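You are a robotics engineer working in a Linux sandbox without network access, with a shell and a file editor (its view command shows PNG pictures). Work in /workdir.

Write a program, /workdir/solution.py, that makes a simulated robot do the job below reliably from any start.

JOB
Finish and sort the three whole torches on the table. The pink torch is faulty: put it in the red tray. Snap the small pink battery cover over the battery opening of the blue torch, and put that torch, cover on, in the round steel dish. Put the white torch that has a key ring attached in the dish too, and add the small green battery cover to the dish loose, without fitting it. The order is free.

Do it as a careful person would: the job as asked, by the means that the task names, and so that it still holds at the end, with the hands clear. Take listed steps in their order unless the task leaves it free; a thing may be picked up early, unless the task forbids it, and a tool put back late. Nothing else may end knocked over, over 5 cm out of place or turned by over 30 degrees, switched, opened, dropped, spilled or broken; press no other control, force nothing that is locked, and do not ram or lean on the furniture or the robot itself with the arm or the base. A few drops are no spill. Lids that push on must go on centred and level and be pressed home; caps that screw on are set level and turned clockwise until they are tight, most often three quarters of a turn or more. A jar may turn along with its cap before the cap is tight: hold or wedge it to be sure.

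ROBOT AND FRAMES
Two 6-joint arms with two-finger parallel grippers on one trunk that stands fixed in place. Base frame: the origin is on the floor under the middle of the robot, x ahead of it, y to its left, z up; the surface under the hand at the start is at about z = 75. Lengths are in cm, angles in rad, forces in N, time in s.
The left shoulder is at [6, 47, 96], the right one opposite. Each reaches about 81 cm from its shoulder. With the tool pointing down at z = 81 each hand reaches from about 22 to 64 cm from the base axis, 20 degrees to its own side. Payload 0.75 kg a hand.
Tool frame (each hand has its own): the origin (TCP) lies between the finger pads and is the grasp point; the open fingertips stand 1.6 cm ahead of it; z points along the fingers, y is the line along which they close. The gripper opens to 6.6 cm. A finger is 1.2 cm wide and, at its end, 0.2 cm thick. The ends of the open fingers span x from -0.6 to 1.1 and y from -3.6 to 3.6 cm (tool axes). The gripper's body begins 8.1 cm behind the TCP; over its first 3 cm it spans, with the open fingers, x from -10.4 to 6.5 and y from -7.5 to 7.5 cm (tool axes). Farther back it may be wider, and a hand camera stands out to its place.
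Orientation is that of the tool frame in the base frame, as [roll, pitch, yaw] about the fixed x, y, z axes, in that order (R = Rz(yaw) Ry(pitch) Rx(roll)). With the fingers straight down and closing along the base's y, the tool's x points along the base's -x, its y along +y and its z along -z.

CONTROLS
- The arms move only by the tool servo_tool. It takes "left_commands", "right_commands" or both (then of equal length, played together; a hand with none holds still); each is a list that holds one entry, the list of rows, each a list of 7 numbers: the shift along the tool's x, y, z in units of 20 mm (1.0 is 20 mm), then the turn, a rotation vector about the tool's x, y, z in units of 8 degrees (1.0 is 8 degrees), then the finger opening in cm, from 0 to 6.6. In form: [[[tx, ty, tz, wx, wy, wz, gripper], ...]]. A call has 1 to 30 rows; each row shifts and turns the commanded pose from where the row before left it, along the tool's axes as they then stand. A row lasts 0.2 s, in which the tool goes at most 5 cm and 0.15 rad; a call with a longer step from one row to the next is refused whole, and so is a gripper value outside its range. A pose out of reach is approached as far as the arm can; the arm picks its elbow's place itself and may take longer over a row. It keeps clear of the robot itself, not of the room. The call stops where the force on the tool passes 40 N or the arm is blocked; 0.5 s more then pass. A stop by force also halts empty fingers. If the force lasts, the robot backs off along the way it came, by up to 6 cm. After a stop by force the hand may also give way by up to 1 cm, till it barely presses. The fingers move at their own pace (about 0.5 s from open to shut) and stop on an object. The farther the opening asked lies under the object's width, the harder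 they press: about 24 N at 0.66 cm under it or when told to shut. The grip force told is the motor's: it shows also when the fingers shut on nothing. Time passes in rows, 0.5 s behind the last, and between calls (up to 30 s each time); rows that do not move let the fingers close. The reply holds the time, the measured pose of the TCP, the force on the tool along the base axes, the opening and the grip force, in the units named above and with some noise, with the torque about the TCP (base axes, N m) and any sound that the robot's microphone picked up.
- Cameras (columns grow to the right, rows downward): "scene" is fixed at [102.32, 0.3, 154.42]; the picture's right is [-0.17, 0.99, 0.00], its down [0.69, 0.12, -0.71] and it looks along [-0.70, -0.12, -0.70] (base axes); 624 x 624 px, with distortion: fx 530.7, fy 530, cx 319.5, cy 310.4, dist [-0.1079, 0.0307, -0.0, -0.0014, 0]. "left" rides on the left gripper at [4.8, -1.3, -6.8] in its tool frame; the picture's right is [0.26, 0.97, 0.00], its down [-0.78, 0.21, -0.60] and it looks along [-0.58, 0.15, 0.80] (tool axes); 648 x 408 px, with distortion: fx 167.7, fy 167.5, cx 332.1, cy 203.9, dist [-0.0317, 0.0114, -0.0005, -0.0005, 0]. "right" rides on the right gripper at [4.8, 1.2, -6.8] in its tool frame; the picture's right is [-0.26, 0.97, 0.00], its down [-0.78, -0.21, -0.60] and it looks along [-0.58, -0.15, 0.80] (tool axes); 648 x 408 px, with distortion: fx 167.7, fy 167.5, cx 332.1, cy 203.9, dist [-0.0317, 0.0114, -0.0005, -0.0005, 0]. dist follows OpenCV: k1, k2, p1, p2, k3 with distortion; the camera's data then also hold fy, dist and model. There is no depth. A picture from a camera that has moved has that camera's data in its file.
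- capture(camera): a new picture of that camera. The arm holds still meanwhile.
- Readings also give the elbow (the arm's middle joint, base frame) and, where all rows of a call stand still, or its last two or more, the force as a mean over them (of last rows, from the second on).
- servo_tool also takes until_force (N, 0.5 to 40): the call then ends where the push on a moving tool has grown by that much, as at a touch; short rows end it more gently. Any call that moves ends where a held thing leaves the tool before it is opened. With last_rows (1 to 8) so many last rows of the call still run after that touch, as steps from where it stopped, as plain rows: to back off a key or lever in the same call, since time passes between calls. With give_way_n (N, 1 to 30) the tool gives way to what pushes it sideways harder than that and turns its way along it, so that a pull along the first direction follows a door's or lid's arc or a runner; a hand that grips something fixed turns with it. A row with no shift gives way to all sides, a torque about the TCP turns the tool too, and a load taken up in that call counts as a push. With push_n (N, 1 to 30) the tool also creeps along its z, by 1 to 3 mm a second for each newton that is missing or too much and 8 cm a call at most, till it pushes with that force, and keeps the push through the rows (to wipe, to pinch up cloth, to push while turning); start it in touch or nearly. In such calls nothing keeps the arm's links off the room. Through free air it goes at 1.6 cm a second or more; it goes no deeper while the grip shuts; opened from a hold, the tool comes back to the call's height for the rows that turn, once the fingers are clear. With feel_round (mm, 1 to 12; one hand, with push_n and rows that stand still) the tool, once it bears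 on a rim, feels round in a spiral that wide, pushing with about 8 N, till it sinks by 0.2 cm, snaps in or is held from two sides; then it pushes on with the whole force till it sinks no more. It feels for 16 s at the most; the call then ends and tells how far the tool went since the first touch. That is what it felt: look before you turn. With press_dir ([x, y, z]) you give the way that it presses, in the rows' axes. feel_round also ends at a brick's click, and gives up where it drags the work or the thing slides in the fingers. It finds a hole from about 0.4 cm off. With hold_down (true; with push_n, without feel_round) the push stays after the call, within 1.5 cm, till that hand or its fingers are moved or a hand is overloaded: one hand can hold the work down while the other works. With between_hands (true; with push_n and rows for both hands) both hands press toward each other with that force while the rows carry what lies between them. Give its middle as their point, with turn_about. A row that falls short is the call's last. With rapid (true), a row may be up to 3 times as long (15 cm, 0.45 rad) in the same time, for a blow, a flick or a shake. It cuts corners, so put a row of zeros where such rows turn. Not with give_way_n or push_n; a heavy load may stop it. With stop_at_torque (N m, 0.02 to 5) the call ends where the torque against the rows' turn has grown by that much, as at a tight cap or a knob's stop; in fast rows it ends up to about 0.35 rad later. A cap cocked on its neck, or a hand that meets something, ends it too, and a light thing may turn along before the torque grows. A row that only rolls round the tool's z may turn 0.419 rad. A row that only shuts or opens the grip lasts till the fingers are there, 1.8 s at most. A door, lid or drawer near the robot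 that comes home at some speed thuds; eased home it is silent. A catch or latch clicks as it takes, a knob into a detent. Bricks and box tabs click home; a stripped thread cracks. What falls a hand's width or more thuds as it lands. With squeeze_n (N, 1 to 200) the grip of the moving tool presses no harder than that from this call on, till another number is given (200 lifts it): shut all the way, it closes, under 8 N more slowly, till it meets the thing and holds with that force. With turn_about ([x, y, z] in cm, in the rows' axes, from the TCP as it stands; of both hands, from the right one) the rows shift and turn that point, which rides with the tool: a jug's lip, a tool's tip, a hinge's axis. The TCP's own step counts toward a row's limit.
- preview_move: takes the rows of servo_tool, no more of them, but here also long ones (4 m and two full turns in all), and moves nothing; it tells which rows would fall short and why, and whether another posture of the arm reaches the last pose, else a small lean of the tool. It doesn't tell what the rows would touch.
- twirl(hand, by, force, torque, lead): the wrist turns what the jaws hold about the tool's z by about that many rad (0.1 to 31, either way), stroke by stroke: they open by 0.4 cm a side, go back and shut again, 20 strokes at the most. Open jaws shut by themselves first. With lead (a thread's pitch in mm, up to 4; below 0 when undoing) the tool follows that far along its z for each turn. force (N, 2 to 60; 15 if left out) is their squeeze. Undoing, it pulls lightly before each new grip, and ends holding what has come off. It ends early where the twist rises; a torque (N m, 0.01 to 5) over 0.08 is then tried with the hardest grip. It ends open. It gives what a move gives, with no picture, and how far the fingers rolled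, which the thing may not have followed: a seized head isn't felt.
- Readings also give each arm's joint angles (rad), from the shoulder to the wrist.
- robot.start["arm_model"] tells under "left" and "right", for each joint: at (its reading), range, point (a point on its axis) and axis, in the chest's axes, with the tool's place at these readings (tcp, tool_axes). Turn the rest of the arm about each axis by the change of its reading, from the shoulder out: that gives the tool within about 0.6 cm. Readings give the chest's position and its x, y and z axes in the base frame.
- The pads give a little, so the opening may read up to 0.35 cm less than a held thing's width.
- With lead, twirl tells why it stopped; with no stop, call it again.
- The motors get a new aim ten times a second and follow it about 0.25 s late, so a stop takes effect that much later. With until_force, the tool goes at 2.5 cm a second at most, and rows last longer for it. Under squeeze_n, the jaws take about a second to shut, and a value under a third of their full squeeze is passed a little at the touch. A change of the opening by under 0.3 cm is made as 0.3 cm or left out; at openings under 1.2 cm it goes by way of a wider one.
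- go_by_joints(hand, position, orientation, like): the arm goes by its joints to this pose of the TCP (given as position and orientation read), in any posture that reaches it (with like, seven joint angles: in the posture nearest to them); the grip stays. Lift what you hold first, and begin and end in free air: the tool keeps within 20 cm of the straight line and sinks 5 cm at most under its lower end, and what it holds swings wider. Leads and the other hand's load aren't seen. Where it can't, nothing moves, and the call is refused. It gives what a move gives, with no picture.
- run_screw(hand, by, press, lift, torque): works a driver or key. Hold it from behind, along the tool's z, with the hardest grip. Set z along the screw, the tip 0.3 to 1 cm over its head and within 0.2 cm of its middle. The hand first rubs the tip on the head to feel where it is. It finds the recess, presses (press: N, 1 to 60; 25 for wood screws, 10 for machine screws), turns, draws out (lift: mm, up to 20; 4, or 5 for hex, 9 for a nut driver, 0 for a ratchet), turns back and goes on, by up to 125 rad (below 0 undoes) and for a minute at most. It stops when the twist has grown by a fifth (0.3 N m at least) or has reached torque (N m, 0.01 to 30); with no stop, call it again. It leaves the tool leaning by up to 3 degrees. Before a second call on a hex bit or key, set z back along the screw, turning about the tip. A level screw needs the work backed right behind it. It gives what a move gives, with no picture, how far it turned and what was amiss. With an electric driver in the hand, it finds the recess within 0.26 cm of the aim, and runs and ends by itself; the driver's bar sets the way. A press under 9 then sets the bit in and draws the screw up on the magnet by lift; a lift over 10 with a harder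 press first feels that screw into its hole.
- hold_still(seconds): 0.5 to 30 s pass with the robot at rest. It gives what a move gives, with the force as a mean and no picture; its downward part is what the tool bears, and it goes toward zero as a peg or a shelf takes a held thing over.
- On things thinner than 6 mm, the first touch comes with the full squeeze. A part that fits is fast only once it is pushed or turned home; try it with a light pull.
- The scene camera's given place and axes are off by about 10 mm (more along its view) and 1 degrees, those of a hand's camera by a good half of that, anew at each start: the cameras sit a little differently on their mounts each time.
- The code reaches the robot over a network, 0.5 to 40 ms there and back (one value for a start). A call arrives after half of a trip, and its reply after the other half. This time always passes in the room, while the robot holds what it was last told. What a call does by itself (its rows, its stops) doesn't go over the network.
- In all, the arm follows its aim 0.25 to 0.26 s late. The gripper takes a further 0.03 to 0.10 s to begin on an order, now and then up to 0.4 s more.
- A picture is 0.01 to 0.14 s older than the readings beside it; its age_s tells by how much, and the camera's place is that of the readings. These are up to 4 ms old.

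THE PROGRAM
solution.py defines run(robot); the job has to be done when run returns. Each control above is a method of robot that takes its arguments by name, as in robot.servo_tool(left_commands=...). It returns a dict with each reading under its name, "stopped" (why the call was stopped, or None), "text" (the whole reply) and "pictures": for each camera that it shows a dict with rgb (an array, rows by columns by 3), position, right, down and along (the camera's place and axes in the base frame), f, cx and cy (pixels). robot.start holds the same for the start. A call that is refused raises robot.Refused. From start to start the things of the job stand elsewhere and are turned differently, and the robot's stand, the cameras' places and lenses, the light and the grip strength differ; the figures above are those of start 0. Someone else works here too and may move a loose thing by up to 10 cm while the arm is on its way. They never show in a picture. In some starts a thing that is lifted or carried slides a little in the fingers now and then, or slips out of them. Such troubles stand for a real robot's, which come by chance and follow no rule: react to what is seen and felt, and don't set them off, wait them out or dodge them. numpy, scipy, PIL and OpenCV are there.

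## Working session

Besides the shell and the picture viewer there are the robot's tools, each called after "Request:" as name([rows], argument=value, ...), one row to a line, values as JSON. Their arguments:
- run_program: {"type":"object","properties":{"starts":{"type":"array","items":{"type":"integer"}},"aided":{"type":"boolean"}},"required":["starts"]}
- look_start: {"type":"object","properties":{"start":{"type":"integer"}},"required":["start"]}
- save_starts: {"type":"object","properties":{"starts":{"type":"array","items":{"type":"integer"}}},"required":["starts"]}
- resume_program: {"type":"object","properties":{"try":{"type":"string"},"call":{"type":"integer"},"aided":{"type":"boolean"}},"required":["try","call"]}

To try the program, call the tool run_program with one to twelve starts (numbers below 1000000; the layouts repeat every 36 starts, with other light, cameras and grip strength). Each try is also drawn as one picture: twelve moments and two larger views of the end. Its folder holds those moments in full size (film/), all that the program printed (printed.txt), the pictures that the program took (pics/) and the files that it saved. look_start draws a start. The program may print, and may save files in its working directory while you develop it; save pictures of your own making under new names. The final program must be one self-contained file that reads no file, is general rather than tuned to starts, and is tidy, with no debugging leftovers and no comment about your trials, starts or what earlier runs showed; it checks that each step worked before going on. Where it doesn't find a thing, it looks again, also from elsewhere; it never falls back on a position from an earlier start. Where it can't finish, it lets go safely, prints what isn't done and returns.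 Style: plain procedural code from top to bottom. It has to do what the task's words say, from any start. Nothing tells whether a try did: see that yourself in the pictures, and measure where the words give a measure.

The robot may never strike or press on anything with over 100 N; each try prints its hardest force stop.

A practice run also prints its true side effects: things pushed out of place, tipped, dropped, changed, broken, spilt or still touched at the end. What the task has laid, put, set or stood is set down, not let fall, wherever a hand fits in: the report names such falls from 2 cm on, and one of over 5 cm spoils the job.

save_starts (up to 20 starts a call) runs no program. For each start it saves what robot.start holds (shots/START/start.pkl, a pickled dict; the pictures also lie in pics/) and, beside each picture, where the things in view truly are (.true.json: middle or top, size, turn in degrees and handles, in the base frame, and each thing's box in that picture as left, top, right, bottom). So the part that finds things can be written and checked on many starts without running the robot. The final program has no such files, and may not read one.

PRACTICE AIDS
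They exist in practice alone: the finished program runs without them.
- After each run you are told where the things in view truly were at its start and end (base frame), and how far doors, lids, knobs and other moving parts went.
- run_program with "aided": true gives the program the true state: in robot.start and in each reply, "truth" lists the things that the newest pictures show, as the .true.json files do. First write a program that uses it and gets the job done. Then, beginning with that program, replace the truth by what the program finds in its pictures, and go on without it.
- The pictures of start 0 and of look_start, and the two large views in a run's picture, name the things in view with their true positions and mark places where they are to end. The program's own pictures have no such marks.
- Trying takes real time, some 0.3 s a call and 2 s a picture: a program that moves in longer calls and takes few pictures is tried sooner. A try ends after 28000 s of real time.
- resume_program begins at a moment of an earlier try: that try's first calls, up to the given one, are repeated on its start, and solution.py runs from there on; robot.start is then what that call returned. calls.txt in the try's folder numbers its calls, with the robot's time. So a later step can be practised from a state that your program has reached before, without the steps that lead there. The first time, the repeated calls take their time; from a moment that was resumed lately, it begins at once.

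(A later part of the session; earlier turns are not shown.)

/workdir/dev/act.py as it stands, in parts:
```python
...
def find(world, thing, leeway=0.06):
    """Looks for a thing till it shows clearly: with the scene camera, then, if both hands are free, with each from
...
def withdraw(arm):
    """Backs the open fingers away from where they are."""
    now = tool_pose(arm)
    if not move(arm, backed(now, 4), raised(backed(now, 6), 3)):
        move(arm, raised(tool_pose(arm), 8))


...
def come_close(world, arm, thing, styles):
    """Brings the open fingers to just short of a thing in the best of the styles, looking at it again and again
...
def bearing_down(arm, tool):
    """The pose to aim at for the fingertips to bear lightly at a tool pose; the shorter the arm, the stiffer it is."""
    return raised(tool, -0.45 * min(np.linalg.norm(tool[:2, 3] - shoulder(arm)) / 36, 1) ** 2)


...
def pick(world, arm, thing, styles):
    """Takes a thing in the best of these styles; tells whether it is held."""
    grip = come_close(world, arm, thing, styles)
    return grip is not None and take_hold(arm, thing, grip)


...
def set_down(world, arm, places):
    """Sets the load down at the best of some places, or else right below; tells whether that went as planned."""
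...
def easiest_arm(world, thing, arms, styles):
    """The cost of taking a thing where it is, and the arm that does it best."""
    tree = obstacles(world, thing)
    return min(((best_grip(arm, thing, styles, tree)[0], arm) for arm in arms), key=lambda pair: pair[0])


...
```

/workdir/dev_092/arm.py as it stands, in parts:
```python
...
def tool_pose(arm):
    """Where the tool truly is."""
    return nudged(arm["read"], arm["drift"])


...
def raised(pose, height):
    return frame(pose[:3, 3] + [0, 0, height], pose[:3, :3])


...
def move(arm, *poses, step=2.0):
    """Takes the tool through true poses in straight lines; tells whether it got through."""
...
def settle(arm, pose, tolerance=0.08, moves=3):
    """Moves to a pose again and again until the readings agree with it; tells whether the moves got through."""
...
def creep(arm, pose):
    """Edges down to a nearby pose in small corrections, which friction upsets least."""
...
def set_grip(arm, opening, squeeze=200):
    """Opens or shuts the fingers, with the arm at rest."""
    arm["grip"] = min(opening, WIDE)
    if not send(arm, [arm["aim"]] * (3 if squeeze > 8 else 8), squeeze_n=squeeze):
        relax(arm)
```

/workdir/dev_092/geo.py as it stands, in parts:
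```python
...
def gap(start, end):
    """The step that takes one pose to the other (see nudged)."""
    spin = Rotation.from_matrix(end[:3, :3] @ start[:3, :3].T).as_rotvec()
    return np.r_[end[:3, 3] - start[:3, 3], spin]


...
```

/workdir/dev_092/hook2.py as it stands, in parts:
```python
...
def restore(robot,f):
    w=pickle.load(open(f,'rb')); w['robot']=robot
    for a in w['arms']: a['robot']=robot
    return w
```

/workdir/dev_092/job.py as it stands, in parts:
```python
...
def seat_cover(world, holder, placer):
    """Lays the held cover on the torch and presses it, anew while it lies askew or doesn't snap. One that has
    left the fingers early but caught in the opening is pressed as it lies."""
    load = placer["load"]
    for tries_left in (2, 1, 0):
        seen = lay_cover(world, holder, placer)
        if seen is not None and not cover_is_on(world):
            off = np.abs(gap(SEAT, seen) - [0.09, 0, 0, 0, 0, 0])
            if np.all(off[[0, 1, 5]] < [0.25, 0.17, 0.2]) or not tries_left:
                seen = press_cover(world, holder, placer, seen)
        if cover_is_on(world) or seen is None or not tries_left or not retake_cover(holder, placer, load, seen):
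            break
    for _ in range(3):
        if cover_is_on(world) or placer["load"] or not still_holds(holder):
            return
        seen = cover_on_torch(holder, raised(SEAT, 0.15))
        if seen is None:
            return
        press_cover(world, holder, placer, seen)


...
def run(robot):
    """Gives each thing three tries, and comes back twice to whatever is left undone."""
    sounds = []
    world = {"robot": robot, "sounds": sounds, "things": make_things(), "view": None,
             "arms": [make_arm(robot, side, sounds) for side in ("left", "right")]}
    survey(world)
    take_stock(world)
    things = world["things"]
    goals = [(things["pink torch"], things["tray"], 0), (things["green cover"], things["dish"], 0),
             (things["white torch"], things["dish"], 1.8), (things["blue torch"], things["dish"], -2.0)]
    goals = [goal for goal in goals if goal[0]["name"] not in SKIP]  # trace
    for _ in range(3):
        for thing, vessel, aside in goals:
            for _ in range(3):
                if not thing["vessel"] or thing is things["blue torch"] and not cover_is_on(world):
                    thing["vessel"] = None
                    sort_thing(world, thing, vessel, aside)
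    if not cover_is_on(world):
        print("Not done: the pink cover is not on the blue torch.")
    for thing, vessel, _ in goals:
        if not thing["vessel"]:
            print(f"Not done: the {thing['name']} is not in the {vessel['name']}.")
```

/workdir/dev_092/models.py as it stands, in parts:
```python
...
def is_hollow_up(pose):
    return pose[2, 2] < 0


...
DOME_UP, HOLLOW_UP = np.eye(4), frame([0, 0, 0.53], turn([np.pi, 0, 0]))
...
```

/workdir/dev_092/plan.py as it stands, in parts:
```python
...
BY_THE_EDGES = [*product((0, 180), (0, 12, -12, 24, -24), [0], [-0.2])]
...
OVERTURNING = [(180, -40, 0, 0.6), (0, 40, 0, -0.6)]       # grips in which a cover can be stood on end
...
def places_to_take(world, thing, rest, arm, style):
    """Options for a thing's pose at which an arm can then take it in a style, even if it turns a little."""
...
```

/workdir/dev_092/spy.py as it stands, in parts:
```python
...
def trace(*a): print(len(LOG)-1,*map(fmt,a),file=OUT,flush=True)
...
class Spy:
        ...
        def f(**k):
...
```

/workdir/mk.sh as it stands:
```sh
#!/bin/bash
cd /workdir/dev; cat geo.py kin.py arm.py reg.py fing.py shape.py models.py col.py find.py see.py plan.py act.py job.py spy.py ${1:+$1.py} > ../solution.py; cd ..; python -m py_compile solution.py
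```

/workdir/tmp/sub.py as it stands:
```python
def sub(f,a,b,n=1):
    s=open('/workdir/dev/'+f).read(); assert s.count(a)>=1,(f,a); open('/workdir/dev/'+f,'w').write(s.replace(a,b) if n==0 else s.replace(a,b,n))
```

```bash
cd /workdir && cat dev/plan.py && tmp/t.sh 095_start3022 0 45
```

```text
# ---------------------------------------------------------------- planning grips and places
# A grip style is (bearing, pitch, roll, place): the way from the thing's +x in which the hand's camera lies, the
# lean of the fingers toward the thing's +x and toward its +y (all in degrees), and the x at which they take it.

BY_THE_HEAD = [(bearing, pitch, side * roll, place + 0.005 * abs(pitch))       # clear of the torch's button
               for bearing, place in ((0, 2.4), (180, 2.2)) for pitch in (0, 15, -15, 30, -30)
               for side, roll in [(1, 0), *product((1, -1), (8, 15, 21, 26, 30, 34, 38, 42))]]
BY_THE_EDGES = [*product((0, 180), (0, 12, -12, 24, -24), [0], [-0.2])]
FROM_TAIL = [(0, 40, 0, -1.1)]                   # leaves the battery opening free for the other hand
FROM_SQUARE_END = [(180, -24, 0, -0.2)]          # faces that grip
UPENDING = [*product([0], (24, 32, 40, 83), [0], [-1.1])]  # grips in which a torch can be stood on its lens
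OVERTURNING = [(180, -40, 0, 0.6), (0, 40, 0, -0.6)]       # grips in which a cover can be stood on end
HOVER = 9.0                                      # how far back the hand looks before it takes a thing
LIFT = 5.0                                       # how far the hand has to be able to rise with its load
FLOOR = 0.4                                      # height of the vessels' floors
OUT_OF_REACH = 100.0                             # the cost of a pose that can't be had
MIDDLE = np.array([32.0, -2.0])                  # both arms reach here with ease
TRUNK_EDGE = np.array([17.5, 83.3])              # x and z of the upper front edge of the robot's trunk
COLUMN = 11.0                                    # radius of the column under a shoulder
GUARDED = [(x * (1 + 0.25 * back), y * (4.9 + 0.17 * back), -back)     # what the robot keeps free round the fingers
           for back, x, y in product((1, 3, 5, 7), (-1, 1), (-1, 1))]


def hand_points(opening):
    """Points on the fingers and on the gripper's body, in the tool frame."""
    fingers = [(x, side * (opening / 2 + y), TIP - back) for back in np.arange(0, 9.7, 0.6) for side in (-1, 1)
               for x in np.linspace(-0.5 - min(0.35 * back, 2), 0.5 + 0.17 * back, 3)
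               for y in (0, min(0.2 + 0.45 * back, 3))]
    rail = [(x, y, -8.1) for x in (-4, -2, 0, 2.5) for y in np.linspace(-7.5, 7.5, 11)]
    housing = [(x, y, -8.1) for x in np.linspace(-10.4, 6.5, 13) for y in np.linspace(-3, 3, 5)]
    housing += [(-10.4, y, z) for z in (-9.5, -11) for y in np.linspace(-3, 3, 5)]
    return np.array(fingers + rail + housing)


def rest_of(thing, pose):
    """The way of resting that comes nearest to a pose; for a torch on its lens, standing."""
    if thing["flat"]:
        return HOLLOW_UP if is_hollow_up(pose) else DOME_UP
    return STANDING if is_on_lens(pose) else max(thing["rests"], key=lambda rest: rest[2, :3] @ pose[2, :3])


def make_grip(thing, pose, style):
    """The tool's pose in the thing's frame for a grip style, with the thing's width and the opening to come with."""
    rest = rest_of(thing, pose)
    bearing, pitch, roll = np.radians(style[:3])
    facing = turn([roll, 0, 0]) @ hand(np.zeros(3), bearing + np.pi, [pitch, 0])[:3, :3]
    tool = frame(carry(rest, [style[3], 0, 0.12]), facing)
    skin = carry(inv(tool) @ rest, thing["shape"]["skin"])
    width = np.ptp(skin[np.abs(skin[:, 0]) < 0.8, 1])
    opening = width + 1.4 - abs(roll)
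    tool = backed(tool, 0.7)
    lowest = carry(tool, [(x, y * (opening / 2 + 0.2), TIP) for x in (-0.5, 0.5) for y in (-1, 1)])[:, 2].min()
    tool = backed(tool, max((0 if thing["flat"] else 0.25 - 0.4 * abs(roll)) - lowest, 0) / -tool[2, 2])
    return {"tool": inv(rest) @ tool, "width": width, "opening": opening, "rest": rest, "style": style,
            "cost": 1.5 * pitch ** 2 + 10 * roll ** 2}


def is_within(thing, vessel):
    """Whether a thing is known to be over a vessel's floor, give or take less than half its width."""
    if thing["pose"] is None or vessel["pose"] is None:
        return False
    spot = carry(inv(vessel["pose"]), thing["pose"][:3, 3])[:2]
    return cv2.pointPolygonTest(vessel["shape"]["floor"], spot.tolist(), True) > -0.15 * thing["length"]


def obstacles(world, besides, target=None):
    """A search tree over the known things and the hands that hold one, besides one thing.
    A vessel counts as filled to its rim unless it is the target or has that thing in it."""
    clouds = [np.zeros((1, 3))]
    for thing in world["things"].values():
        if thing["pose"] is not None and thing is not besides:
            clouds.append(carry(thing["pose"], thing["shape"]["skin"]))
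            if "mouth" in thing["shape"] and thing is not target and not is_within(besides, thing):
                clouds.append(carry(thing["pose"], thing["shape"]["mouth"]))
    for arm in world["arms"]:
        if arm["load"] and arm["load"]["thing"] is not besides:
            clouds.append(carry(tool_pose(arm), hand_points(arm["opening"])))
    return cKDTree(np.vstack(clouds))


def crowding(tree, points, margin):
    """The cost of points that come within a margin of the obstacles; the closest one counts most."""
    closeness = np.maximum(1 - tree.query(points, distance_upper_bound=margin)[0] / margin, 0)
    return float((closeness ** 2).sum() + 12 * closeness.max() ** 3)


def pose_cost(arm, pose, points, tree):
    """How awkward a tool pose is: far out, crowded, near the robot's own body, or with the gripper's body over
    the table's outskirts."""
    body = carry(pose, points)
    guarded = np.vstack([body, carry(pose, GUARDED)])
    off_robot = min(np.linalg.norm(np.maximum(guarded[:, ::2] - TRUNK_EDGE, 0), axis=1).min(),
                    np.linalg.norm(guarded[:, :2] - shoulder(arm), axis=1).min() - COLUMN)
    if stretch(arm, pose) > 0.985 or off_robot < 0.4 or body[points[:, 2] < -2, 2].min() < TABLE + 0.8:
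        return OUT_OF_REACH
    outlying = np.linalg.norm(carry(pose, [-10, 0, -8])[:2] - MIDDLE) - np.linalg.norm(pose[:2, 3] - MIDDLE)
    return ((max(stretch(arm, pose) - 0.89, 0) / 0.06) ** 2 + 2 * max(2.7 - off_robot, 0) ** 2
            + 0.02 * (outlying + 16) + crowding(tree, body, 1.0))


def cheapest(options):
    """Of (cost, pairs of an arm and a tool pose, anything) the cheapest whose poses the joints can take, or None."""
    for option in sorted((option for option in options if option[0] < OUT_OF_REACH), key=lambda option: option[0]):
        if all(joints_for(arm, pose) is not None for arm, pose in option[1]):
            return option
    return None


def approach(arm, tool, points, tree):
    """The cost of taking a thing with the tool at a pose, and the poses that the arm needs for it."""
    cost = 0
    for back in (0, HOVER / 2, HOVER):
        cost = max(cost, pose_cost(arm, backed(tool, back), points, tree)) if cost < OUT_OF_REACH else cost
    return cost, [(arm, tool), (arm, backed(tool, HOVER)), (arm, raised(tool, LIFT))]


def best_grip(arm, thing, styles, tree):
    """The cost of the best of these styles for taking a thing, and that grip. A fumble counts against a style."""
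    options = []
    for style in UPENDING if styles is BY_THE_HEAD and is_on_lens(thing["pose"]) else styles:
        grip = make_grip(thing, thing["pose"], style)
        cost, needs = approach(arm, thing["pose"] @ grip["tool"], hand_points(grip["opening"]), tree)
        options.append((cost + grip["cost"] + 2.5 * thing["fumbles"].count((arm["side"], style)), needs, grip))
    best = cheapest(options)
    return (best[0], best[2]) if best else (OUT_OF_REACH, None)


def table_places(world, thing, rest, yaws=ALL_ROUND[::2], next_step=lambda pose, tree: (0, [])):
    """Options for a thing's pose on free spots in front of the robot; next_step tells the cost of what is to
    follow there, and the tool poses that it needs."""
    tree, places = obstacles(world, thing), []
    for spot in level_grid((28, -20), (7, 17), 2.0, TABLE).reshape(-1, 3):
        room = tree.query(spot + [0, 0, 2])[0]
        for yaw in yaws if room > 0.5 * thing["length"] + 1.2 else ():
            pose = on_table(*spot[:2], yaw) @ rest
            cost, needs = next_step(pose, tree)
            places.append((cost + 0.04 * np.linalg.norm(spot[:2] - MIDDLE) + 0.2 * max(7 - room, 0), needs, pose))
    return [place for place in places if place[0] < OUT_OF_REACH]


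def places_to_take(world, thing, rest, arm, style):
    """Options for a thing's pose at which an arm can then take it in a style, even if it turns a little."""
    grip = make_grip(thing, rest, style)
    points = hand_points(grip["opening"] + 1)

    def taking(pose, tree):
        costs, needs = zip(*(approach(arm, nudged(pose, [0, 0, 0, 0, 0, swing]) @ grip["tool"], points, tree)
                             for swing in (0, -0.4, 0.4)))
        return max(costs), sum(needs, [])

    return table_places(world, thing, rest, ALL_ROUND, taking)


def place_on_table(world, arm, places):
    """The one of these places at which the arm best sets its load down, or None."""
    load = arm["load"]
    tree, points, options = obstacles(world, load["thing"]), hand_points(arm["opening"] + 2), []
    for cost, needs, pose in places:
        tool = pose @ inv(load["pose"])
        own_cost, own_needs = approach(arm, tool, points, tree)
        turning = np.linalg.norm(gap(tool_pose(arm), tool)[3:])
        options.append((cost + own_cost + 0.1 * turning, own_needs + needs, pose))
    best = cheapest(options)
    return best[2] if best else None


def place_in_vessel(world, arm, vessel, aside):
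    """The tool pose for setting the load down in a vessel, pointing away from the arm and `aside` (cm) of the
    middle, or None where the arm doesn't reach it."""
    load = arm["load"]
    tree, points, options = obstacles(world, load["thing"], vessel), hand_points(arm["opening"] + 0.6), []
    middle = vessel["pose"][:2, 3]
    outward = middle - shoulder(arm)
    outward /= np.linalg.norm(outward)
    across = np.array([-outward[1], outward[0]])
    yaw, lean = yaw_and_lean(load["rest"] @ load["tool"])
    for swing in ALL_ROUND:
        for kept, extra in ((1, 0), (0.65, 0), (0.3, 0), (0.3, 0.15), (0.3, 0.3), (0, 0), (0, 0.45)):
            tool = hand(np.zeros(3), yaw + swing, kept * turn([0, 0, swing])[:2, :2] @ lean + extra * outward)
            pose = tool @ load["pose"]
            height = TABLE + FLOOR + 0.2 - lowest_point(load, tool)
            fall = height + pose[2, 3] - TABLE - FLOOR - load["thing"]["level"]
            turning = abs(wrapped(yaw + swing - yaw_and_lean(tool_pose(arm))[0]))
            astray = 3 * (pose[:2, 0] @ across) ** 2 + 0.15 * turning + 1.5 * max(fall - 0.4, 0) ** 2
            for step in ((0, 0), (0.8, 0), (-0.8, 0), (0, 0.6), (0, -0.6)) if astray < 6 else ():
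                spot = middle + step[0] * outward + (aside + step[1]) * across
                tool = frame([*(spot - pose[:2, 3]), height], tool[:3, :3])
                cost = pose_cost(arm, tool, points, tree) + astray + 0.3 * np.linalg.norm(step)
                cost += 0.3 * crowding(tree, carry(tool @ load["pose"], load["thing"]["shape"]["skin"]), 0.5)
                options.append((cost, [(arm, tool), (arm, raised(tool, LIFT))], tool))
    best = cheapest(options)
    return best[2] if best else None
3 confirm pink cover 0.91 [184] <[41.34  2.96 75.  ] [ 0. -0. 66.]>
3 pick right pink cover (0, 24, 0, -0.2) 1.27
9  hollow 0.248
9  other side <[41.32  2.87 75.53] [180.   0.  66.]>
12 confirm pink cover 0.88 [195] <[41.35  2.99 75.53] [ 180.    0. -113.]>
12 pick right pink cover (180, -40, 0, 0.6) 1.27
18  hollow 0.245
22 RESULT 0 right (180, -40, 0, 0.6) [-0.2  -0.25 -0.29] lateral -0.08 5.3 shut 0.46
26 confirm pink cover 0.88 [186] <[41.43  3.12 75.53] [-180.    0.   65.]>
31 confirm pink cover 0.93 [191] <[41.42  3.08 75.53] [-180.    0.   66.]>
31 pick left pink cover (180, -40, 0, 0.6) 1.27
36  hollow 0.23
40 RESULT 0 left (180, -40, 0, 0.6) [-0.11  0.03 -0.01] lateral 0.11 4.9 shut 1.08
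44 confirm pink cover 0.89 [199] <[41.74  2.82 75.53] [-180.   -0.   65.]>
44 pick left pink cover (180, -40, 0, 0.6) 1.27
```

```bash
cd /workdir && cat > dev/hg3.py <<'EOF'
FRESH=1
VAR=[0]
_take_hold=take_hold
def test_hold(arm, thing, grip):
    tool = thing["pose"] @ grip["tool"]
    if VAR[0]==0: through = settle(arm, raised(tool, 0.4), moves=2) and move(arm, bearing_down(arm, tool))
    else:
        through = settle(arm, raised(tool, 0.4), moves=2); creep(arm, raised(tool, 0.05))
    g=gap(tool_pose(arm), tool); loc=tool[:3,:3].T@g[:3]; f=arm['force']
    set_grip(arm, 0, thing["squeeze"])
    trace("RESULT", VAR[0], arm['side'], str(grip['style']), thing['pose'], g[:3], 'lateral', round(loc[1],2), f[2], 'shut', arm["opening"])
    set_grip(arm, grip['opening']); withdraw(arm)
def _run(robot):
    global take_hold
    world=restore(robot,'094_start3022/after234'); cover=world['things']['pink cover']
    left,right=world['arms']
    for k in range(30):
        VAR[0]=k%2; arm=right
        if cover['pose'] is None and not find(world,cover): break
        if not is_hollow_up(cover['pose']):
            come_close(world,arm,cover,BY_THE_EDGES); withdraw(arm)
            if cover['pose'] is None: continue
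            if not is_hollow_up(cover['pose']): trace('dome up'); break
        if k%6==0 or easiest_arm(world,cover,[arm],OVERTURNING)[0]>20:
            take_hold=_take_hold
            if not pick(world,arm,cover,BY_THE_EDGES): continue
            target=[(40,-6),(34,-20),(38,-14),(30,-14),(40,0)][k//6]
            st=OVERTURNING[(k//6)%2]
            pl=[(c+0.5*np.linalg.norm(p[:2,3]-target),n,p) for c,n,p in places_to_take(world,cover,HOLLOW_UP,arm,st)]
            set_down(world,arm,pl)
            if cover['pose'] is None: continue
        take_hold=test_hold
        pick(world,arm,cover,OVERTURNING); cover['fumbles']=[]; cover['misses']=[]
EOF
./mk.sh hg3
```

```text
(no output)
```

Request:
resume_program(try="094_start3022", call=233)

```text
start 3022: the program ran to its end; ended at 1636 s after 710 calls; force stops 0; side effects: none; picture: runs/096_start3022/film.png
truly, at the start (base frame, cm): torch middle [50.2, -2.5, 76.5], turned -87.0 degrees; red reject tray middle [27.2, 15.0, 76.7], turned 179.0 degrees; covered torch middle [29.7, -5.3, 76.5], turned 18.0 degrees; steel parts dish middle [52.4, -18.2, 76.7], turned -110.0 degrees; battery cover middle [35.1, -14.3, 75.2], turned 51.0 degrees; torch middle [69.9, -27.9, 76.2], turned -69.0 degrees; battery cover middle [40.0, 5.0, 75.2], turned 90.0 degrees
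truly, at the end (base frame, cm): torch middle [28.7, 16.8, 76.6], turned 126.0 degrees; red reject tray middle [27.2, 15.0, 76.7], turned 179.0 degrees; covered torch middle [31.7, -2.2, 78.2], turned -66.0 degrees; steel parts dish middle [52.4, -18.2, 76.7], turned -110.0 degrees; battery cover middle [52.4, -18.2, 75.6], turned 33.0 degrees; torch middle [51.9, -16.6, 76.6], turned 34.0 degrees; battery cover middle [37.5, 0.7, 75.2], turned -67.0 degrees; light module middle [63.1, -7.0, 75.5], turned -96.0 degrees; light module middle [63.4, -1.1, 75.7], turned -131.0 degrees; lower shell middle [63.5, 4.9, 75.7], turned 71.0 degrees; mating upper half middle [62.0, 8.8, 75.7], turned 41.0 degrees; light module middle [66.6, -2.7, 75.7], turned -106.0 degrees; light module middle [67.3, -5.5, 75.7], turned 59.0 degrees; light module middle [67.0, -10.9, 75.5], turned -80.0 degrees; mating upper half middle [68.0, 4.3, 75.7], turned -166.0 degrees; mating upper half middle [69.1, 1.3, 75.9], turned 112.0 degrees
truly, parts that move: press lever turns from 0 (shut) to 100 (open) degrees: -0 at the start, -0 to -0 on the way, -0 at the end; press ram slides from 0 (shut) to 52 (open) mm: -0 at the start, -0 to -0 on the way, -0 at the end; module switch slides from 0 (shut) to 0 (open) mm: -0 at the start, -0 to -0 on the way, -0 at the end; tuck box lid turns from 0 (shut) to 150 (open) degrees: -0 at the start, -0 to -0 on the way, -0 at the end; torch button slides from 0 (shut) to 1 (open) mm: -0 at the start, -0 to -0 on the way, -0 at the end
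```

```bash
cd /workdir && grep -E "RESULT|skip|dome up|Trace|Error| shut" runs/096_start3022/trace.txt
```

```text
22  shut 1.15 1.27 [-0.22 -0.   -0.14  0.   -0.7  -0.  ]
46 RESULT 0 right (180, -40, 0, 0.6) <[ 38.2  -16.02  75.53] [180.   0. -75.]> [-0.04 -0.02  0.03] lateral -0.05 4.0 shut 0.35
71 RESULT 1 right (180, -40, 0, 0.6) <[ 37.6  -15.74  75.53] [180.   0. -74.]> [0.   0.1  0.04] lateral 0.03 1.7 shut 1.13
84 RESULT 0 right (180, -40, 0, 0.6) <[ 37.43 -15.79  75.53] [-180.   -0.  -74.]> [-0.09 -0.02  0.02] lateral -0.1 4.0 shut 1.1
106 RESULT 1 right (180, -40, 0, 0.6) <[ 37.53 -15.72  75.53] [180.   0. -74.]> [0.01 0.01 0.  ] lateral 0.01 5.2 shut 1.08
118 RESULT 0 right (180, -40, 0, 0.6) <[ 37.65 -15.53  75.53] [180.   0. -74.]> [-0.08 -0.05  0.05] lateral -0.09 2.9 shut 1.13
141 RESULT 1 right (180, -40, 0, 0.6) <[ 37.71 -15.45  75.53] [180.   0. -74.]> [-0.03 -0.02 -0.04] lateral -0.04 2.8 shut 1.15
156  shut 1.17 1.27 [ 0.04  0.   -0.13 -0.    0.   -0.  ]
181 RESULT 0 right (180, -40, 0, 0.6) <[ 33.95 -19.79  75.53] [-180.   -0.  -60.]> [-0.17 -0.09 -0.  ] lateral -0.19 6.0 shut 1.1
203 RESULT 1 right (0, 40, 0, -0.6) <[ 34.05 -19.78  75.53] [180.   0. 117.]> [-0.04 -0.02  0.04] lateral -0.04 2.7 shut 0.41
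217 RESULT 0 right (180, -40, 0, 0.6) <[ 34.1  -18.86  75.53] [-180.   -0.  -69.]> [-0.07  0.03  0.04] lateral -0.05 4.6 shut 2.3
242 RESULT 1 right (0, 40, 0, -0.6) <[ 34.12 -18.91  75.53] [180.   0. 111.]> [0.13 0.08 0.06] lateral 0.16 3.7 shut 0.39
258  shut 1.2 1.27 [ 0.05  0.   -0.12 -0.    0.3  -0.  ]
290 RESULT 1 right (0, 40, 0, -0.6) <[ 34.08 -19.91  75.53] [180.   0. 120.]> [-0.02 -0.03 -0.08] lateral -0.03 5.9 shut 1.03
303  shut 1.15 1.27 [ 0.04  0.   -0.16 -0.    0.   -0.  ]
325 RESULT 0 right (180, -40, 0, 0.6) <[ 38.09 -15.99  75.53] [180.   0. -75.]> [-0.11 -0.07  0.05] lateral -0.12 5.5 shut 2.28
350 RESULT 1 right (180, -40, 0, 0.6) <[ 38.09 -16.    75.53] [180.   0. -75.]> [0.02 0.1  0.04] lateral 0.05 2.3 shut 1.1
364 RESULT 0 right (180, -40, 0, 0.6) <[ 38.08 -15.94  75.53] [180.   0. -74.]> [-0.15 -0.08  0.03] lateral -0.17 5.4 shut 2.32
388 RESULT 1 right (180, -40, 0, 0.6) <[ 38.08 -15.94  75.53] [180.   0. -74.]> [-0.06 -0.04  0.02] lateral -0.06 -0.2 shut 1.08
402 RESULT 0 right (180, -40, 0, 0.6) <[ 38.1  -15.92  75.53] [180.   0. -74.]> [-0.06 -0.1   0.07] lateral -0.08 7.1 shut 2.48
427 RESULT 1 right (180, -40, 0, 0.6) <[ 38.1  -15.91  75.53] [180.   0. -74.]> [0.18 0.07 0.04] lateral 0.2 5.1 shut 1.1
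442  shut 1.15 1.27 [ 0.07  0.   -0.15 -0.    0.1  -0.  ]
466 RESULT 0 right (0, 40, 0, -0.6) <[ 30.11 -14.01  75.53] [-180.   -0.  122.]> [-0.24  0.09  0.05] lateral -0.16 4.5 shut 0.0
487 RESULT 1 right (0, 40, 0, -0.6) <[ 29.57 -13.04  75.53] [-180.   -0.  126.]> [-0.01 -0.03 -0.02] lateral -0.03 2.4 shut 1.06
501 RESULT 0 right (0, 40, 0, -0.6) <[ 29.48 -12.91  75.53] [180.   0. 128.]> [-0.12 -0.13  0.03] lateral -0.18 7.3 shut 1.06
523 RESULT 1 right (0, 40, 0, -0.6) <[ 29.94 -12.46  75.53] [-180.   -0.  133.]> [-0.02 -0.01 -0.03] lateral -0.02 2.6 shut 0.0
539  shut 1.15 1.27 [ 0.15  0.   -0.11 -0.    0.5  -0.  ]
575 RESULT 1 right (180, -40, 0, 0.6) <[ 30.11 -13.83  75.53] [-180.   -0.  -60.]> [-0.05  0.01 -0.02] lateral -0.04 2.5 shut 0.39
590  shut 1.17 1.27 [ 0.03  0.   -0.13 -0.    0.    0.  ]
615 RESULT 0 right (180, -40, 0, 0.6) <[38.11  0.07 75.53] [180.   0. -74.]> [-0.18 -0.06  0.04] lateral -0.19 -0.7 shut 0.39
635 RESULT 1 right (180, -40, 0, 0.6) <[37.8   0.11 75.53] [180.   0. -74.]> [ 0.04  0.01 -0.07] lateral 0.04 4.5 shut 0.41
650 RESULT 0 right (180, -40, 0, 0.6) <[38.21  0.36 75.53] [180.   0. -69.]> [-0.1  -0.15  0.06] lateral -0.15 2.1 shut 0.39
670 RESULT 1 right (180, -40, 0, 0.6) <[37.55  0.83 75.53] [180.   0. -69.]> [0.02 0.01 0.03] lateral 0.02 5.9 shut 1.08
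684 RESULT 0 right (180, -40, 0, 0.6) <[37.74  0.99 75.53] [180.   0. -68.]> [-0.09 -0.08  0.07] lateral -0.11 4.6 shut 1.13
708 RESULT 1 right (180, -40, 0, 0.6) <[37.85  1.07 75.53] [180.   0. -68.]> [0.06 0.07 0.07] lateral 0.08 5.2 shut 1.13
```

```bash
cd /workdir/tmp && cat > ed.py <<'EOF'
from sub import sub
sub('job.py','''    """Gives each thing three tries, and comes back twice to whatever is left undone."""''','''    """Gives each thing three tries in turn, and comes back up to four times to whatever is left undone."""''')
sub('job.py','''    for _ in range(3):
        for thing, vessel, aside in goals:''','''    for _ in range(5):
        for thing, vessel, aside in goals:''')
EOF
python ed.py && cd .. && cp -r dev dev_096 && ./final.sh && awk 'length>120' solution.py | wc -l && grep -n -E "trace|open\(|pickle|SKIP|truth" solution.py; wc -l solution.py; diff final_093.py solution.py; cp solution.py final_097.py; sed -n 1,420p solution.py
```

```text
0
1894 solution.py
1372a1373
>         print(f"The {load['thing']['name']} has slipped out of the fingers.")
1874c1875
<     """Gives each thing three tries, and comes back twice to whatever is left undone."""
---
>     """Gives each thing three tries in turn, and comes back up to four times to whatever is left undone."""
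1883c1884
<     for _ in range(3):
---
>     for _ in range(5):
"""Finishes and sorts three torches with two arms.

The pink torch goes into the red tray; the green cover, the white torch and the blue torch go into the steel
dish, the blue one after its pink cover has been snapped on.

The arms' readings are millimetres off, so every picture from a hand is located on the table's print, and the
hand's true place is taken from that. Things are found by colour and silhouette and measured by their outline.

All state is kept in plain dicts:
  world   the robot, its "arms", the "things", the "map" of located pictures and the "sounds" heard so far
  arm     readings, the commanded "aim", what has been learnt about its errors, and its "load"
  thing   shape and colour, its "pose" (None while unknown) and the "vessel" it has been put in
  load    a grip, with the held "thing" and that thing's "pose" in the tool's frame
  view    a picture with its lens and "pose"
Poses are 4 x 4 matrices in the base frame unless told otherwise; lengths are in cm, angles in rad.
"""
from itertools import product

import cv2
import numpy as np
from scipy.interpolate import PchipInterpolator
from scipy.ndimage import gaussian_filter1d
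from scipy.optimize import least_squares
from scipy.spatial import cKDTree
from scipy.spatial.transform import Rotation

TABLE = 75.0            # height of the table top (cm)


# ---------------------------------------------------------------- poses and cameras

def frame(position, rotation=None):
    """A 4 x 4 pose."""
    pose = np.eye(4)
    pose[:3, 3] = position
    if rotation is not None:
        pose[:3, :3] = rotation
    return pose


def turn(vector):
    return Rotation.from_rotvec(vector).as_matrix()


def nudged(pose, step):
    """The pose shifted by step[:3] and turned in place by step[3:], both in the outer axes."""
    return frame(pose[:3, 3] + step[:3], turn(step[3:6]) @ pose[:3, :3])


def gap(start, end):
    """The step that takes one pose to the other (see nudged)."""
    spin = Rotation.from_matrix(end[:3, :3] @ start[:3, :3].T).as_rotvec()
    return np.r_[end[:3, 3] - start[:3, 3], spin]


def distance(pose, other):
    """How far apart two poses are, seen from above."""
    return np.linalg.norm(pose[:2, 3] - other[:2, 3])


def carry(pose, points):
    return np.asarray(points, float) @ pose[:3, :3].T + pose[:3, 3]


def inv(pose):
    return frame(-pose[:3, :3].T @ pose[:3, 3], pose[:3, :3].T)


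def make_view(picture):
    """A picture with its lens and the pose that the robot gives for its camera."""
    axes = np.column_stack([picture["right"], picture["down"], picture["along"]])
    pose = frame(picture["position"], Rotation.from_matrix(axes).as_matrix())
    lens = np.array([[picture["f"], 0, picture["cx"]],
                     [0, picture.get("fy", picture["f"]), picture["cy"]], [0, 0, 1]], float)
    return {"rgb": np.ascontiguousarray(picture["rgb"]), "lens": lens, "given": pose, "pose": pose.copy(),
            "dist": np.array(picture.get("dist", np.zeros(5)), float)}


def project(view, points, pose=None):
    """Pixels of points; those behind the camera land far outside the picture."""
    local = carry(inv(view["pose"] if pose is None else pose), points)
    depth = np.maximum(local[..., 2], 1e-3)
    x, y = np.clip(local[..., 0] / depth, -4, 4), np.clip(local[..., 1] / depth, -4, 4)
    k1, k2, p1, p2, k3 = view["dist"]
    r2 = x * x + y * y
    radial = 1 + r2 * (k1 + r2 * (k2 + r2 * k3))
    u = x * radial + 2 * p1 * x * y + p2 * (r2 + 2 * x * x)
    v = y * radial + p1 * (r2 + 2 * y * y) + 2 * p2 * x * y
    lens = view["lens"]
    return np.stack([lens[0, 0] * u + lens[0, 2], lens[1, 1] * v + lens[1, 2]], -1)


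def rays(view, pixels):
    """Viewing directions of pixels in the camera's axes, at depth 1."""
    pixels = np.asarray(pixels, float).reshape(-1, 1, 2)
    flat = cv2.undistortPointsIter(pixels, view["lens"], view["dist"], None, None,
                                   (cv2.TERM_CRITERIA_COUNT, 30, 0))[:, 0]
    return np.c_[flat, np.ones(len(flat))]


def on_level(pose, directions, z):
    """Where the rays of a camera meet the level z."""
    outward = directions @ pose[:3, :3].T
    reach = (z - pose[2, 3]) / np.minimum(outward[:, 2], -1e-3)
    return pose[:3, 3] + outward * reach[:, None]


def sample(image, pixels):
    pixels = pixels.astype(np.float32)
    return cv2.remap(image, pixels[..., 0], pixels[..., 1], cv2.INTER_LINEAR, borderMode=cv2.BORDER_REPLICATE)


def inside(view, pixels, margin=2):
    height, width = view["rgb"].shape[:2]
    return ((pixels[..., 0] > margin) & (pixels[..., 0] < width - 1 - margin)
            & (pixels[..., 1] > margin) & (pixels[..., 1] < height - 1 - margin))


def level_grid(corner, shape, cell, z):
    """Points of a grid on the level z: rows go along x, columns along y."""
    x, y = np.meshgrid(corner[0] + cell * np.arange(shape[0]), corner[1] + cell * np.arange(shape[1]), indexing="ij")
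    return np.stack([x, y, np.full_like(x, z)], -1)


# ---------------------------------------------------------------- arm kinematics

def make_chain(start, side):
    """The arm's six real joints in the base frame."""
    model = start["arm_model"][side]
    chest = frame(start["chest position"], np.array(start["chest axes"], float).T)
    real = [i for i, axis in enumerate(model["axis"]) if np.linalg.norm(axis) > 0.5]
    axes = np.array(model["axis"], float)[real] @ chest[:3, :3].T
    tool = frame(model["tcp"], Rotation.from_matrix(np.array(model["tool_axes"], float).T).as_matrix())
    return {"real": real, "at": np.array(model["at"])[real], "range": np.array(model["range"])[real],
            "points": carry(chest, np.array(model["point"])[real]), "tool": chest @ tool,
            "axes": axes / np.linalg.norm(axes, axis=1, keepdims=True)}


def forward(chain, angles):
    """The tool's pose at these joint angles, its Jacobian (cm and rad per rad) and the places of the joints."""
    moved, points, axes = np.eye(4), [], []
    for point, axis, change in zip(chain["points"], chain["axes"], angles - chain["at"]):
        points.append(carry(moved, point))
        axes.append(moved[:3, :3] @ axis)
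        spin = cv2.Rodrigues(axis * change)[0]
        moved = moved @ frame(point - spin @ point, spin)
    tool = moved @ chain["tool"]
    return tool, np.c_[np.cross(axes, tool[:3, 3] - np.array(points)), axes].T, points


def solve_joints(chain, pose, seed):
    """Joint angles near the seed that give the pose, or None."""
    angles, weight = np.array(seed, float), np.array([1, 1, 1, 20, 20, 20])
    for _ in range(40):
        tool, jacobian, _ = forward(chain, angles)
        miss = gap(tool, pose) * weight
        if np.linalg.norm(miss) < 0.003:
            return angles
        jacobian = jacobian * weight[:, None]
        step = np.linalg.solve(jacobian.T @ jacobian + 0.5 * np.eye(6), jacobian.T @ miss)
        angles += step / max(1, np.abs(step).max() / 0.4)
    return None


# ---------------------------------------------------------------- moving an arm
# The joints are soft and have friction: a joint rests `sag` off its aim, and trails it by `band`
# against the way it last went. Both are learnt while moving and taken out of the commands.
# `drift` is the step from the pose that is read to where the hand camera shows the tool to be.

STRAIGHT_DOWN = np.diag([-1.0, 1.0, -1.0])
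JOINT_STEP = np.array([0.05, 0.045, 0.06, 0.09, 0.09, 0.13])      # rad in one row
WIDE = 6.6


def make_arm(robot, side, sounds):
    chain = make_chain(robot.start, side)
    arm = {"robot": robot, "side": side, "chain": chain, "joints": chain["at"], "grip": WIDE, "drift": np.zeros(6),
           "sag": np.array([0, 0.012, 0.005, 0, 0, 0]), "band": np.array([3, 17, 9, 7, 4, 3]) / 1000,
           "doubt": np.tile(np.diag([0.008, 0.004]) ** 2, (6, 1, 1)), "sounds": sounds, "load": None}
    take_readings(arm, robot.start)
    arm["aim"] = arm["read"]
    arm["mount"] = arm["given mount"] = inv(arm["read"]) @ make_view(robot.start["pictures"][side])["given"]
    return arm


def take_readings(arm, reply):
    side = arm["side"]
    arm["read"] = frame(reply[side + "_position"], Rotation.from_euler("xyz", reply[side + "_orientation"]).as_matrix())
    angles = np.array(reply[side + "_joint angles"])[arm["chain"]["real"]]
    solved = solve_joints(arm["chain"], arm["read"], angles)
    arm["joints"] = angles if solved is None else solved
    arm["opening"], arm["force"] = reply[side + "_opening"], np.array(reply[side + "_force"])


def tool_pose(arm):
    """Where the tool truly is."""
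    return nudged(arm["read"], arm["drift"])


def hand(position, yaw, lean=(0, 0)):
    """A tool pose: fingers down and turned by yaw, then leant so that they point toward lean (x, y in rad)."""
    return frame(position, turn([lean[1], -lean[0], 0]) @ turn([0, 0, yaw]) @ STRAIGHT_DOWN)


def yaw_and_lean(pose):
    along = pose[:3, 2]
    flat = np.linalg.norm(along[:2])
    lean = along[:2] / max(flat, 1e-9) * np.arctan2(flat, -along[2])
    upright = turn([-lean[1], lean[0], 0]) @ pose[:3, :3] @ STRAIGHT_DOWN
    return np.arctan2(upright[1, 0], upright[0, 0]), lean


def wrapped(angle):
    return (angle + np.pi) % (2 * np.pi) - np.pi


def raised(pose, height):
    return frame(pose[:3, 3] + [0, 0, height], pose[:3, :3])


def backed(pose, length):
    return pose @ frame([0, 0, -length])


def within_range(chain, angles, margin):
    return angles is not None and bool(np.all((angles > chain["range"][:, 0] + margin)
                                              & (angles < chain["range"][:, 1] - margin)))


def shoulder(arm):
    """Where the arm's upright axis stands."""
    return arm["chain"]["points"][0, :2]


def stretch(arm, pose):
    """How far the wrist is from the shoulder at a tool pose, as a share of the straight arm."""
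    root, elbow, _, wrist = arm["chain"]["points"][1:5]
    back = carry(inv(arm["chain"]["tool"]), wrist)
    length = np.linalg.norm(elbow - root) + np.linalg.norm(wrist - elbow)
    return np.linalg.norm(carry(pose, back) - root) / length


def is_untwisted(angles):
    """Whether the wrist is bent its usual way, clear of the straight posture in which it flips."""
    return angles[4] > 0.2 and abs(angles[3]) < 1.6


def joints_for(arm, pose):
    """The joint angles for a tool pose, or None where it is out of reach."""
    chain = arm["chain"]
    if stretch(arm, pose) > 0.985:
        return None
    outward = pose[:2, 3] - shoulder(arm)
    seed = np.array([np.arctan2(outward[1], outward[0]) * chain["axes"][0, 2], 0.5, 1.4, 0, 1.2, 0])
    upright = forward(chain, seed)
    seed[5] = wrapped(yaw_and_lean(pose)[0] - yaw_and_lean(upright[0])[0]) * np.sign(upright[1][5, 5])
    angles = solve_joints(chain, pose, seed)
    if angles is None or not is_untwisted(angles):
        return None
    angles[5] = wrapped(angles[5])
    margins = np.r_[[0.12] * 5, 0.05 + 0.08 / np.sin(angles[4])]        # a nearly straight wrist magnifies errors
    return angles if within_range(chain, angles, margins) else None


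def lowest_point(load, tool):
    return carry(tool @ load["pose"], load["thing"]["shape"]["skin"])[:, 2].min()


def joint_path(arm, start, angles, end, step):
    """Joint angles along the straight way between two read poses, with the wrist turning whichever way its
    range allows and the hand rising where that would make its load dip; None where there is no such way."""
    load = arm["load"]
    (yaw, lean), (end_yaw, end_lean) = yaw_and_lean(start), yaw_and_lean(end)
    short = wrapped(end_yaw - yaw)
    for swing in (short, short - np.copysign(2 * np.pi, short)):
        count = int(np.ceil(max(np.linalg.norm(end[:3, 3] - start[:3, 3]) / step, abs(swing) / 0.12,
                                np.linalg.norm(end_lean - lean) / 0.07, 1)))
        path = [angles]
        for part in np.arange(1, count + 1) / count:
            pose = hand(start[:3, 3] + part * (end[:3, 3] - start[:3, 3]), yaw + part * swing,
                        lean + part * (end_lean - lean))
            if load:
                level = (1 - part) * lowest_point(load, start) + part * lowest_point(load, end)
                pose = raised(pose, max(level - lowest_point(load, pose), 0))
            solved = solve_joints(arm["chain"], pose, path[-1])
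            if not (within_range(arm["chain"], solved, 0.01) or part < 0.2 and solved is not None):
                break
            pieces = int(np.ceil(max(np.max(np.abs(solved - path[-1]) / JOINT_STEP), 1)))
            path += list(np.linspace(path[-1], solved, pieces + 1)[1:])
        else:
            return path[1:]
    return None


def rows_between(start, aims, grip):
    """servo_tool rows that take the commanded pose through the aims, and the pose after each row."""
    rows, poses = [], []
    for aim in aims:
        whole = gap(start, aim)
        count = int(np.ceil(max(np.linalg.norm(whole[:3]) / 4.8, np.linalg.norm(whole[3:]) / 0.145, 1)))
        for _ in range(count):
            step = start[:3, :3].T @ (whole / count).reshape(2, 3).T
            rows.append([*map(float, step[:, 0] / 2), *map(float, step[:, 1] / np.radians(8)), float(grip)])
            start = nudged(start, whole / count)
            poses.append(start)
    return rows, poses


def send(arm, aims, **options):
    """Commands the aims one after the other; tells whether all were played."""
    rows, poses = rows_between(arm["aim"], aims, arm["grip"])
    for first in range(0, len(rows), 30):
        try:
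            reply = arm["robot"].servo_tool(**{arm["side"] + "_commands": [rows[first:first + 30]]}, **options)
        except arm["robot"].Refused:
            return False
        take_readings(arm, reply)
        arm["aim"] = poses[:first + 30][-1]
        arm["sounds"] += [line for line in reply["text"].splitlines() if line.startswith("heard")]
        if reply["stopped"] or "out of reach" in reply["text"]:
            arm["aim"] = arm["read"] if reply["stopped"] else forward(arm["chain"], arm["joints"] - arm["sag"])[0]
            arm["doubt"][:, 0, 0] += 0.01 ** 2
            return False
    return True


def follow(arm, path):
    """Leads the joints along a path, ahead by their friction, then eases the aims to where they rest."""
    start, anchor, way, aims = arm["joints"], arm["joints"], np.zeros(6), []
    for angles in path:
        moving = np.abs(angles - anchor) > 0.0008
        way = np.where(moving, np.sign(angles - anchor), way)
        anchor = np.where(moving, angles, anchor)
        led = angles - arm["sag"] + way * arm["band"]
        aims.append(forward(arm["chain"], led)[0])
    if not send(arm, aims + [aims[-1]] * 3 + [forward(arm["chain"], path[-1] - arm["sag"])[0]]):
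        return False
    travel = min(np.abs(path[-1] - start)[:5].max(), 0.5)
    arm["doubt"] += np.diag([0.02 * travel + 0.0005, 0.004 * travel + 0.0002]) ** 2
    for joint in np.flatnonzero(way):
        sight, doubt = np.array([1, -way[joint]]), arm["doubt"][joint]
        surprise = arm["joints"][joint] - path[-1][joint]
        gain = doubt @ sight / (sight @ doubt @ sight + 0.002 ** 2)
        arm["sag"][joint] += gain[0] * surprise
        arm["band"][joint] = max(arm["band"][joint] + gain[1] * surprise, 0.001)
        doubt -= np.outer(gain, sight @ doubt)
    return True


def move(arm, *poses, step=2.0):
    """Takes the tool through true poses in straight lines; tells whether it got through."""
    start, path = arm["read"], [arm["joints"]]
    for pose in poses:
        end = nudged(pose, -arm["drift"])
        piece = joint_path(arm, start, path[-1], end, step)
        if piece is None:
            return False
        start, path = end, path + piece
    return follow(arm, path[1:])


def settle(arm, pose, tolerance=0.08, moves=3):
    """Moves to a pose again and again until the readings agree with it; tells whether the moves got through."""
    for _ in range(moves):
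        if not move(arm, pose):
            return False
        if np.linalg.norm(gap(tool_pose(arm), pose)[:3]) < tolerance:
            break
    return True


def creep(arm, pose):
    """Edges down to a nearby pose in small corrections, which friction upsets least."""
    for _ in range(12):
        miss = gap(tool_pose(arm), pose)
        if np.linalg.norm(miss[:2]) < 0.05 and miss[2] > -0.12:
            return
        step = np.r_[0.5 * miss[:2], np.clip(0.6 * miss[2], -0.2, 0.15), 0.15 * miss[3:]]
        if not send(arm, [nudged(arm["aim"], step)]):
            return


def relax(arm):
    """Stops pushing on whatever the tool touches."""
    follow(arm, [arm["joints"]])


def set_grip(arm, opening, squeeze=200):
    """Opens or shuts the fingers, with the arm at rest."""
    arm["grip"] = min(opening, WIDE)
    if not send(arm, [arm["aim"]] * (3 if squeeze > 8 else 8), squeeze_n=squeeze):
        relax(arm)


# ---------------------------------------------------------------- locating cameras by the table's print

def print_of(view):
    """The warm print of the table against its cool ground; glare and grey things cancel out."""
    if "print" not in view:
        rgb = view["rgb"].astype(np.float32)
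        view["print"] = cv2.GaussianBlur(np.clip(rgb[..., 0] - rgb[..., 2], -30, 110), (0, 0), 0.6)
    return view["print"]


def top_view(view, grid):
    """The print seen from straight above, and the size (cm) of a pixel there: infinite where unseen."""
    pixels = project(view, grid)
    cell = grid[1, 0, 0] - grid[0, 0, 0]
    du, dv = np.gradient(pixels[..., 0], cell), np.gradient(pixels[..., 1], cell)
    area = np.abs(du[0] * dv[1] - du[1] * dv[0])
    spread = np.sqrt(du[0] ** 2 + du[1] ** 2 + dv[0] ** 2 + dv[1] ** 2)
    coarse = spread / np.maximum(area, 1e-6)
    image = sample(print_of(view), pixels)
    return image - cv2.GaussianBlur(image, (0, 0), 1.5 / cell), np.where(inside(view, pixels), coarse, np.inf)


def match_views(view, other, search):
    """Pixel pairs that show the same bit of table in both views, looked for within `search` cm."""
    height = min(view["pose"][2, 3], other["pose"][2, 3]) - TABLE
    cell = float(np.clip(height / 130, 0.08, 0.2))
```

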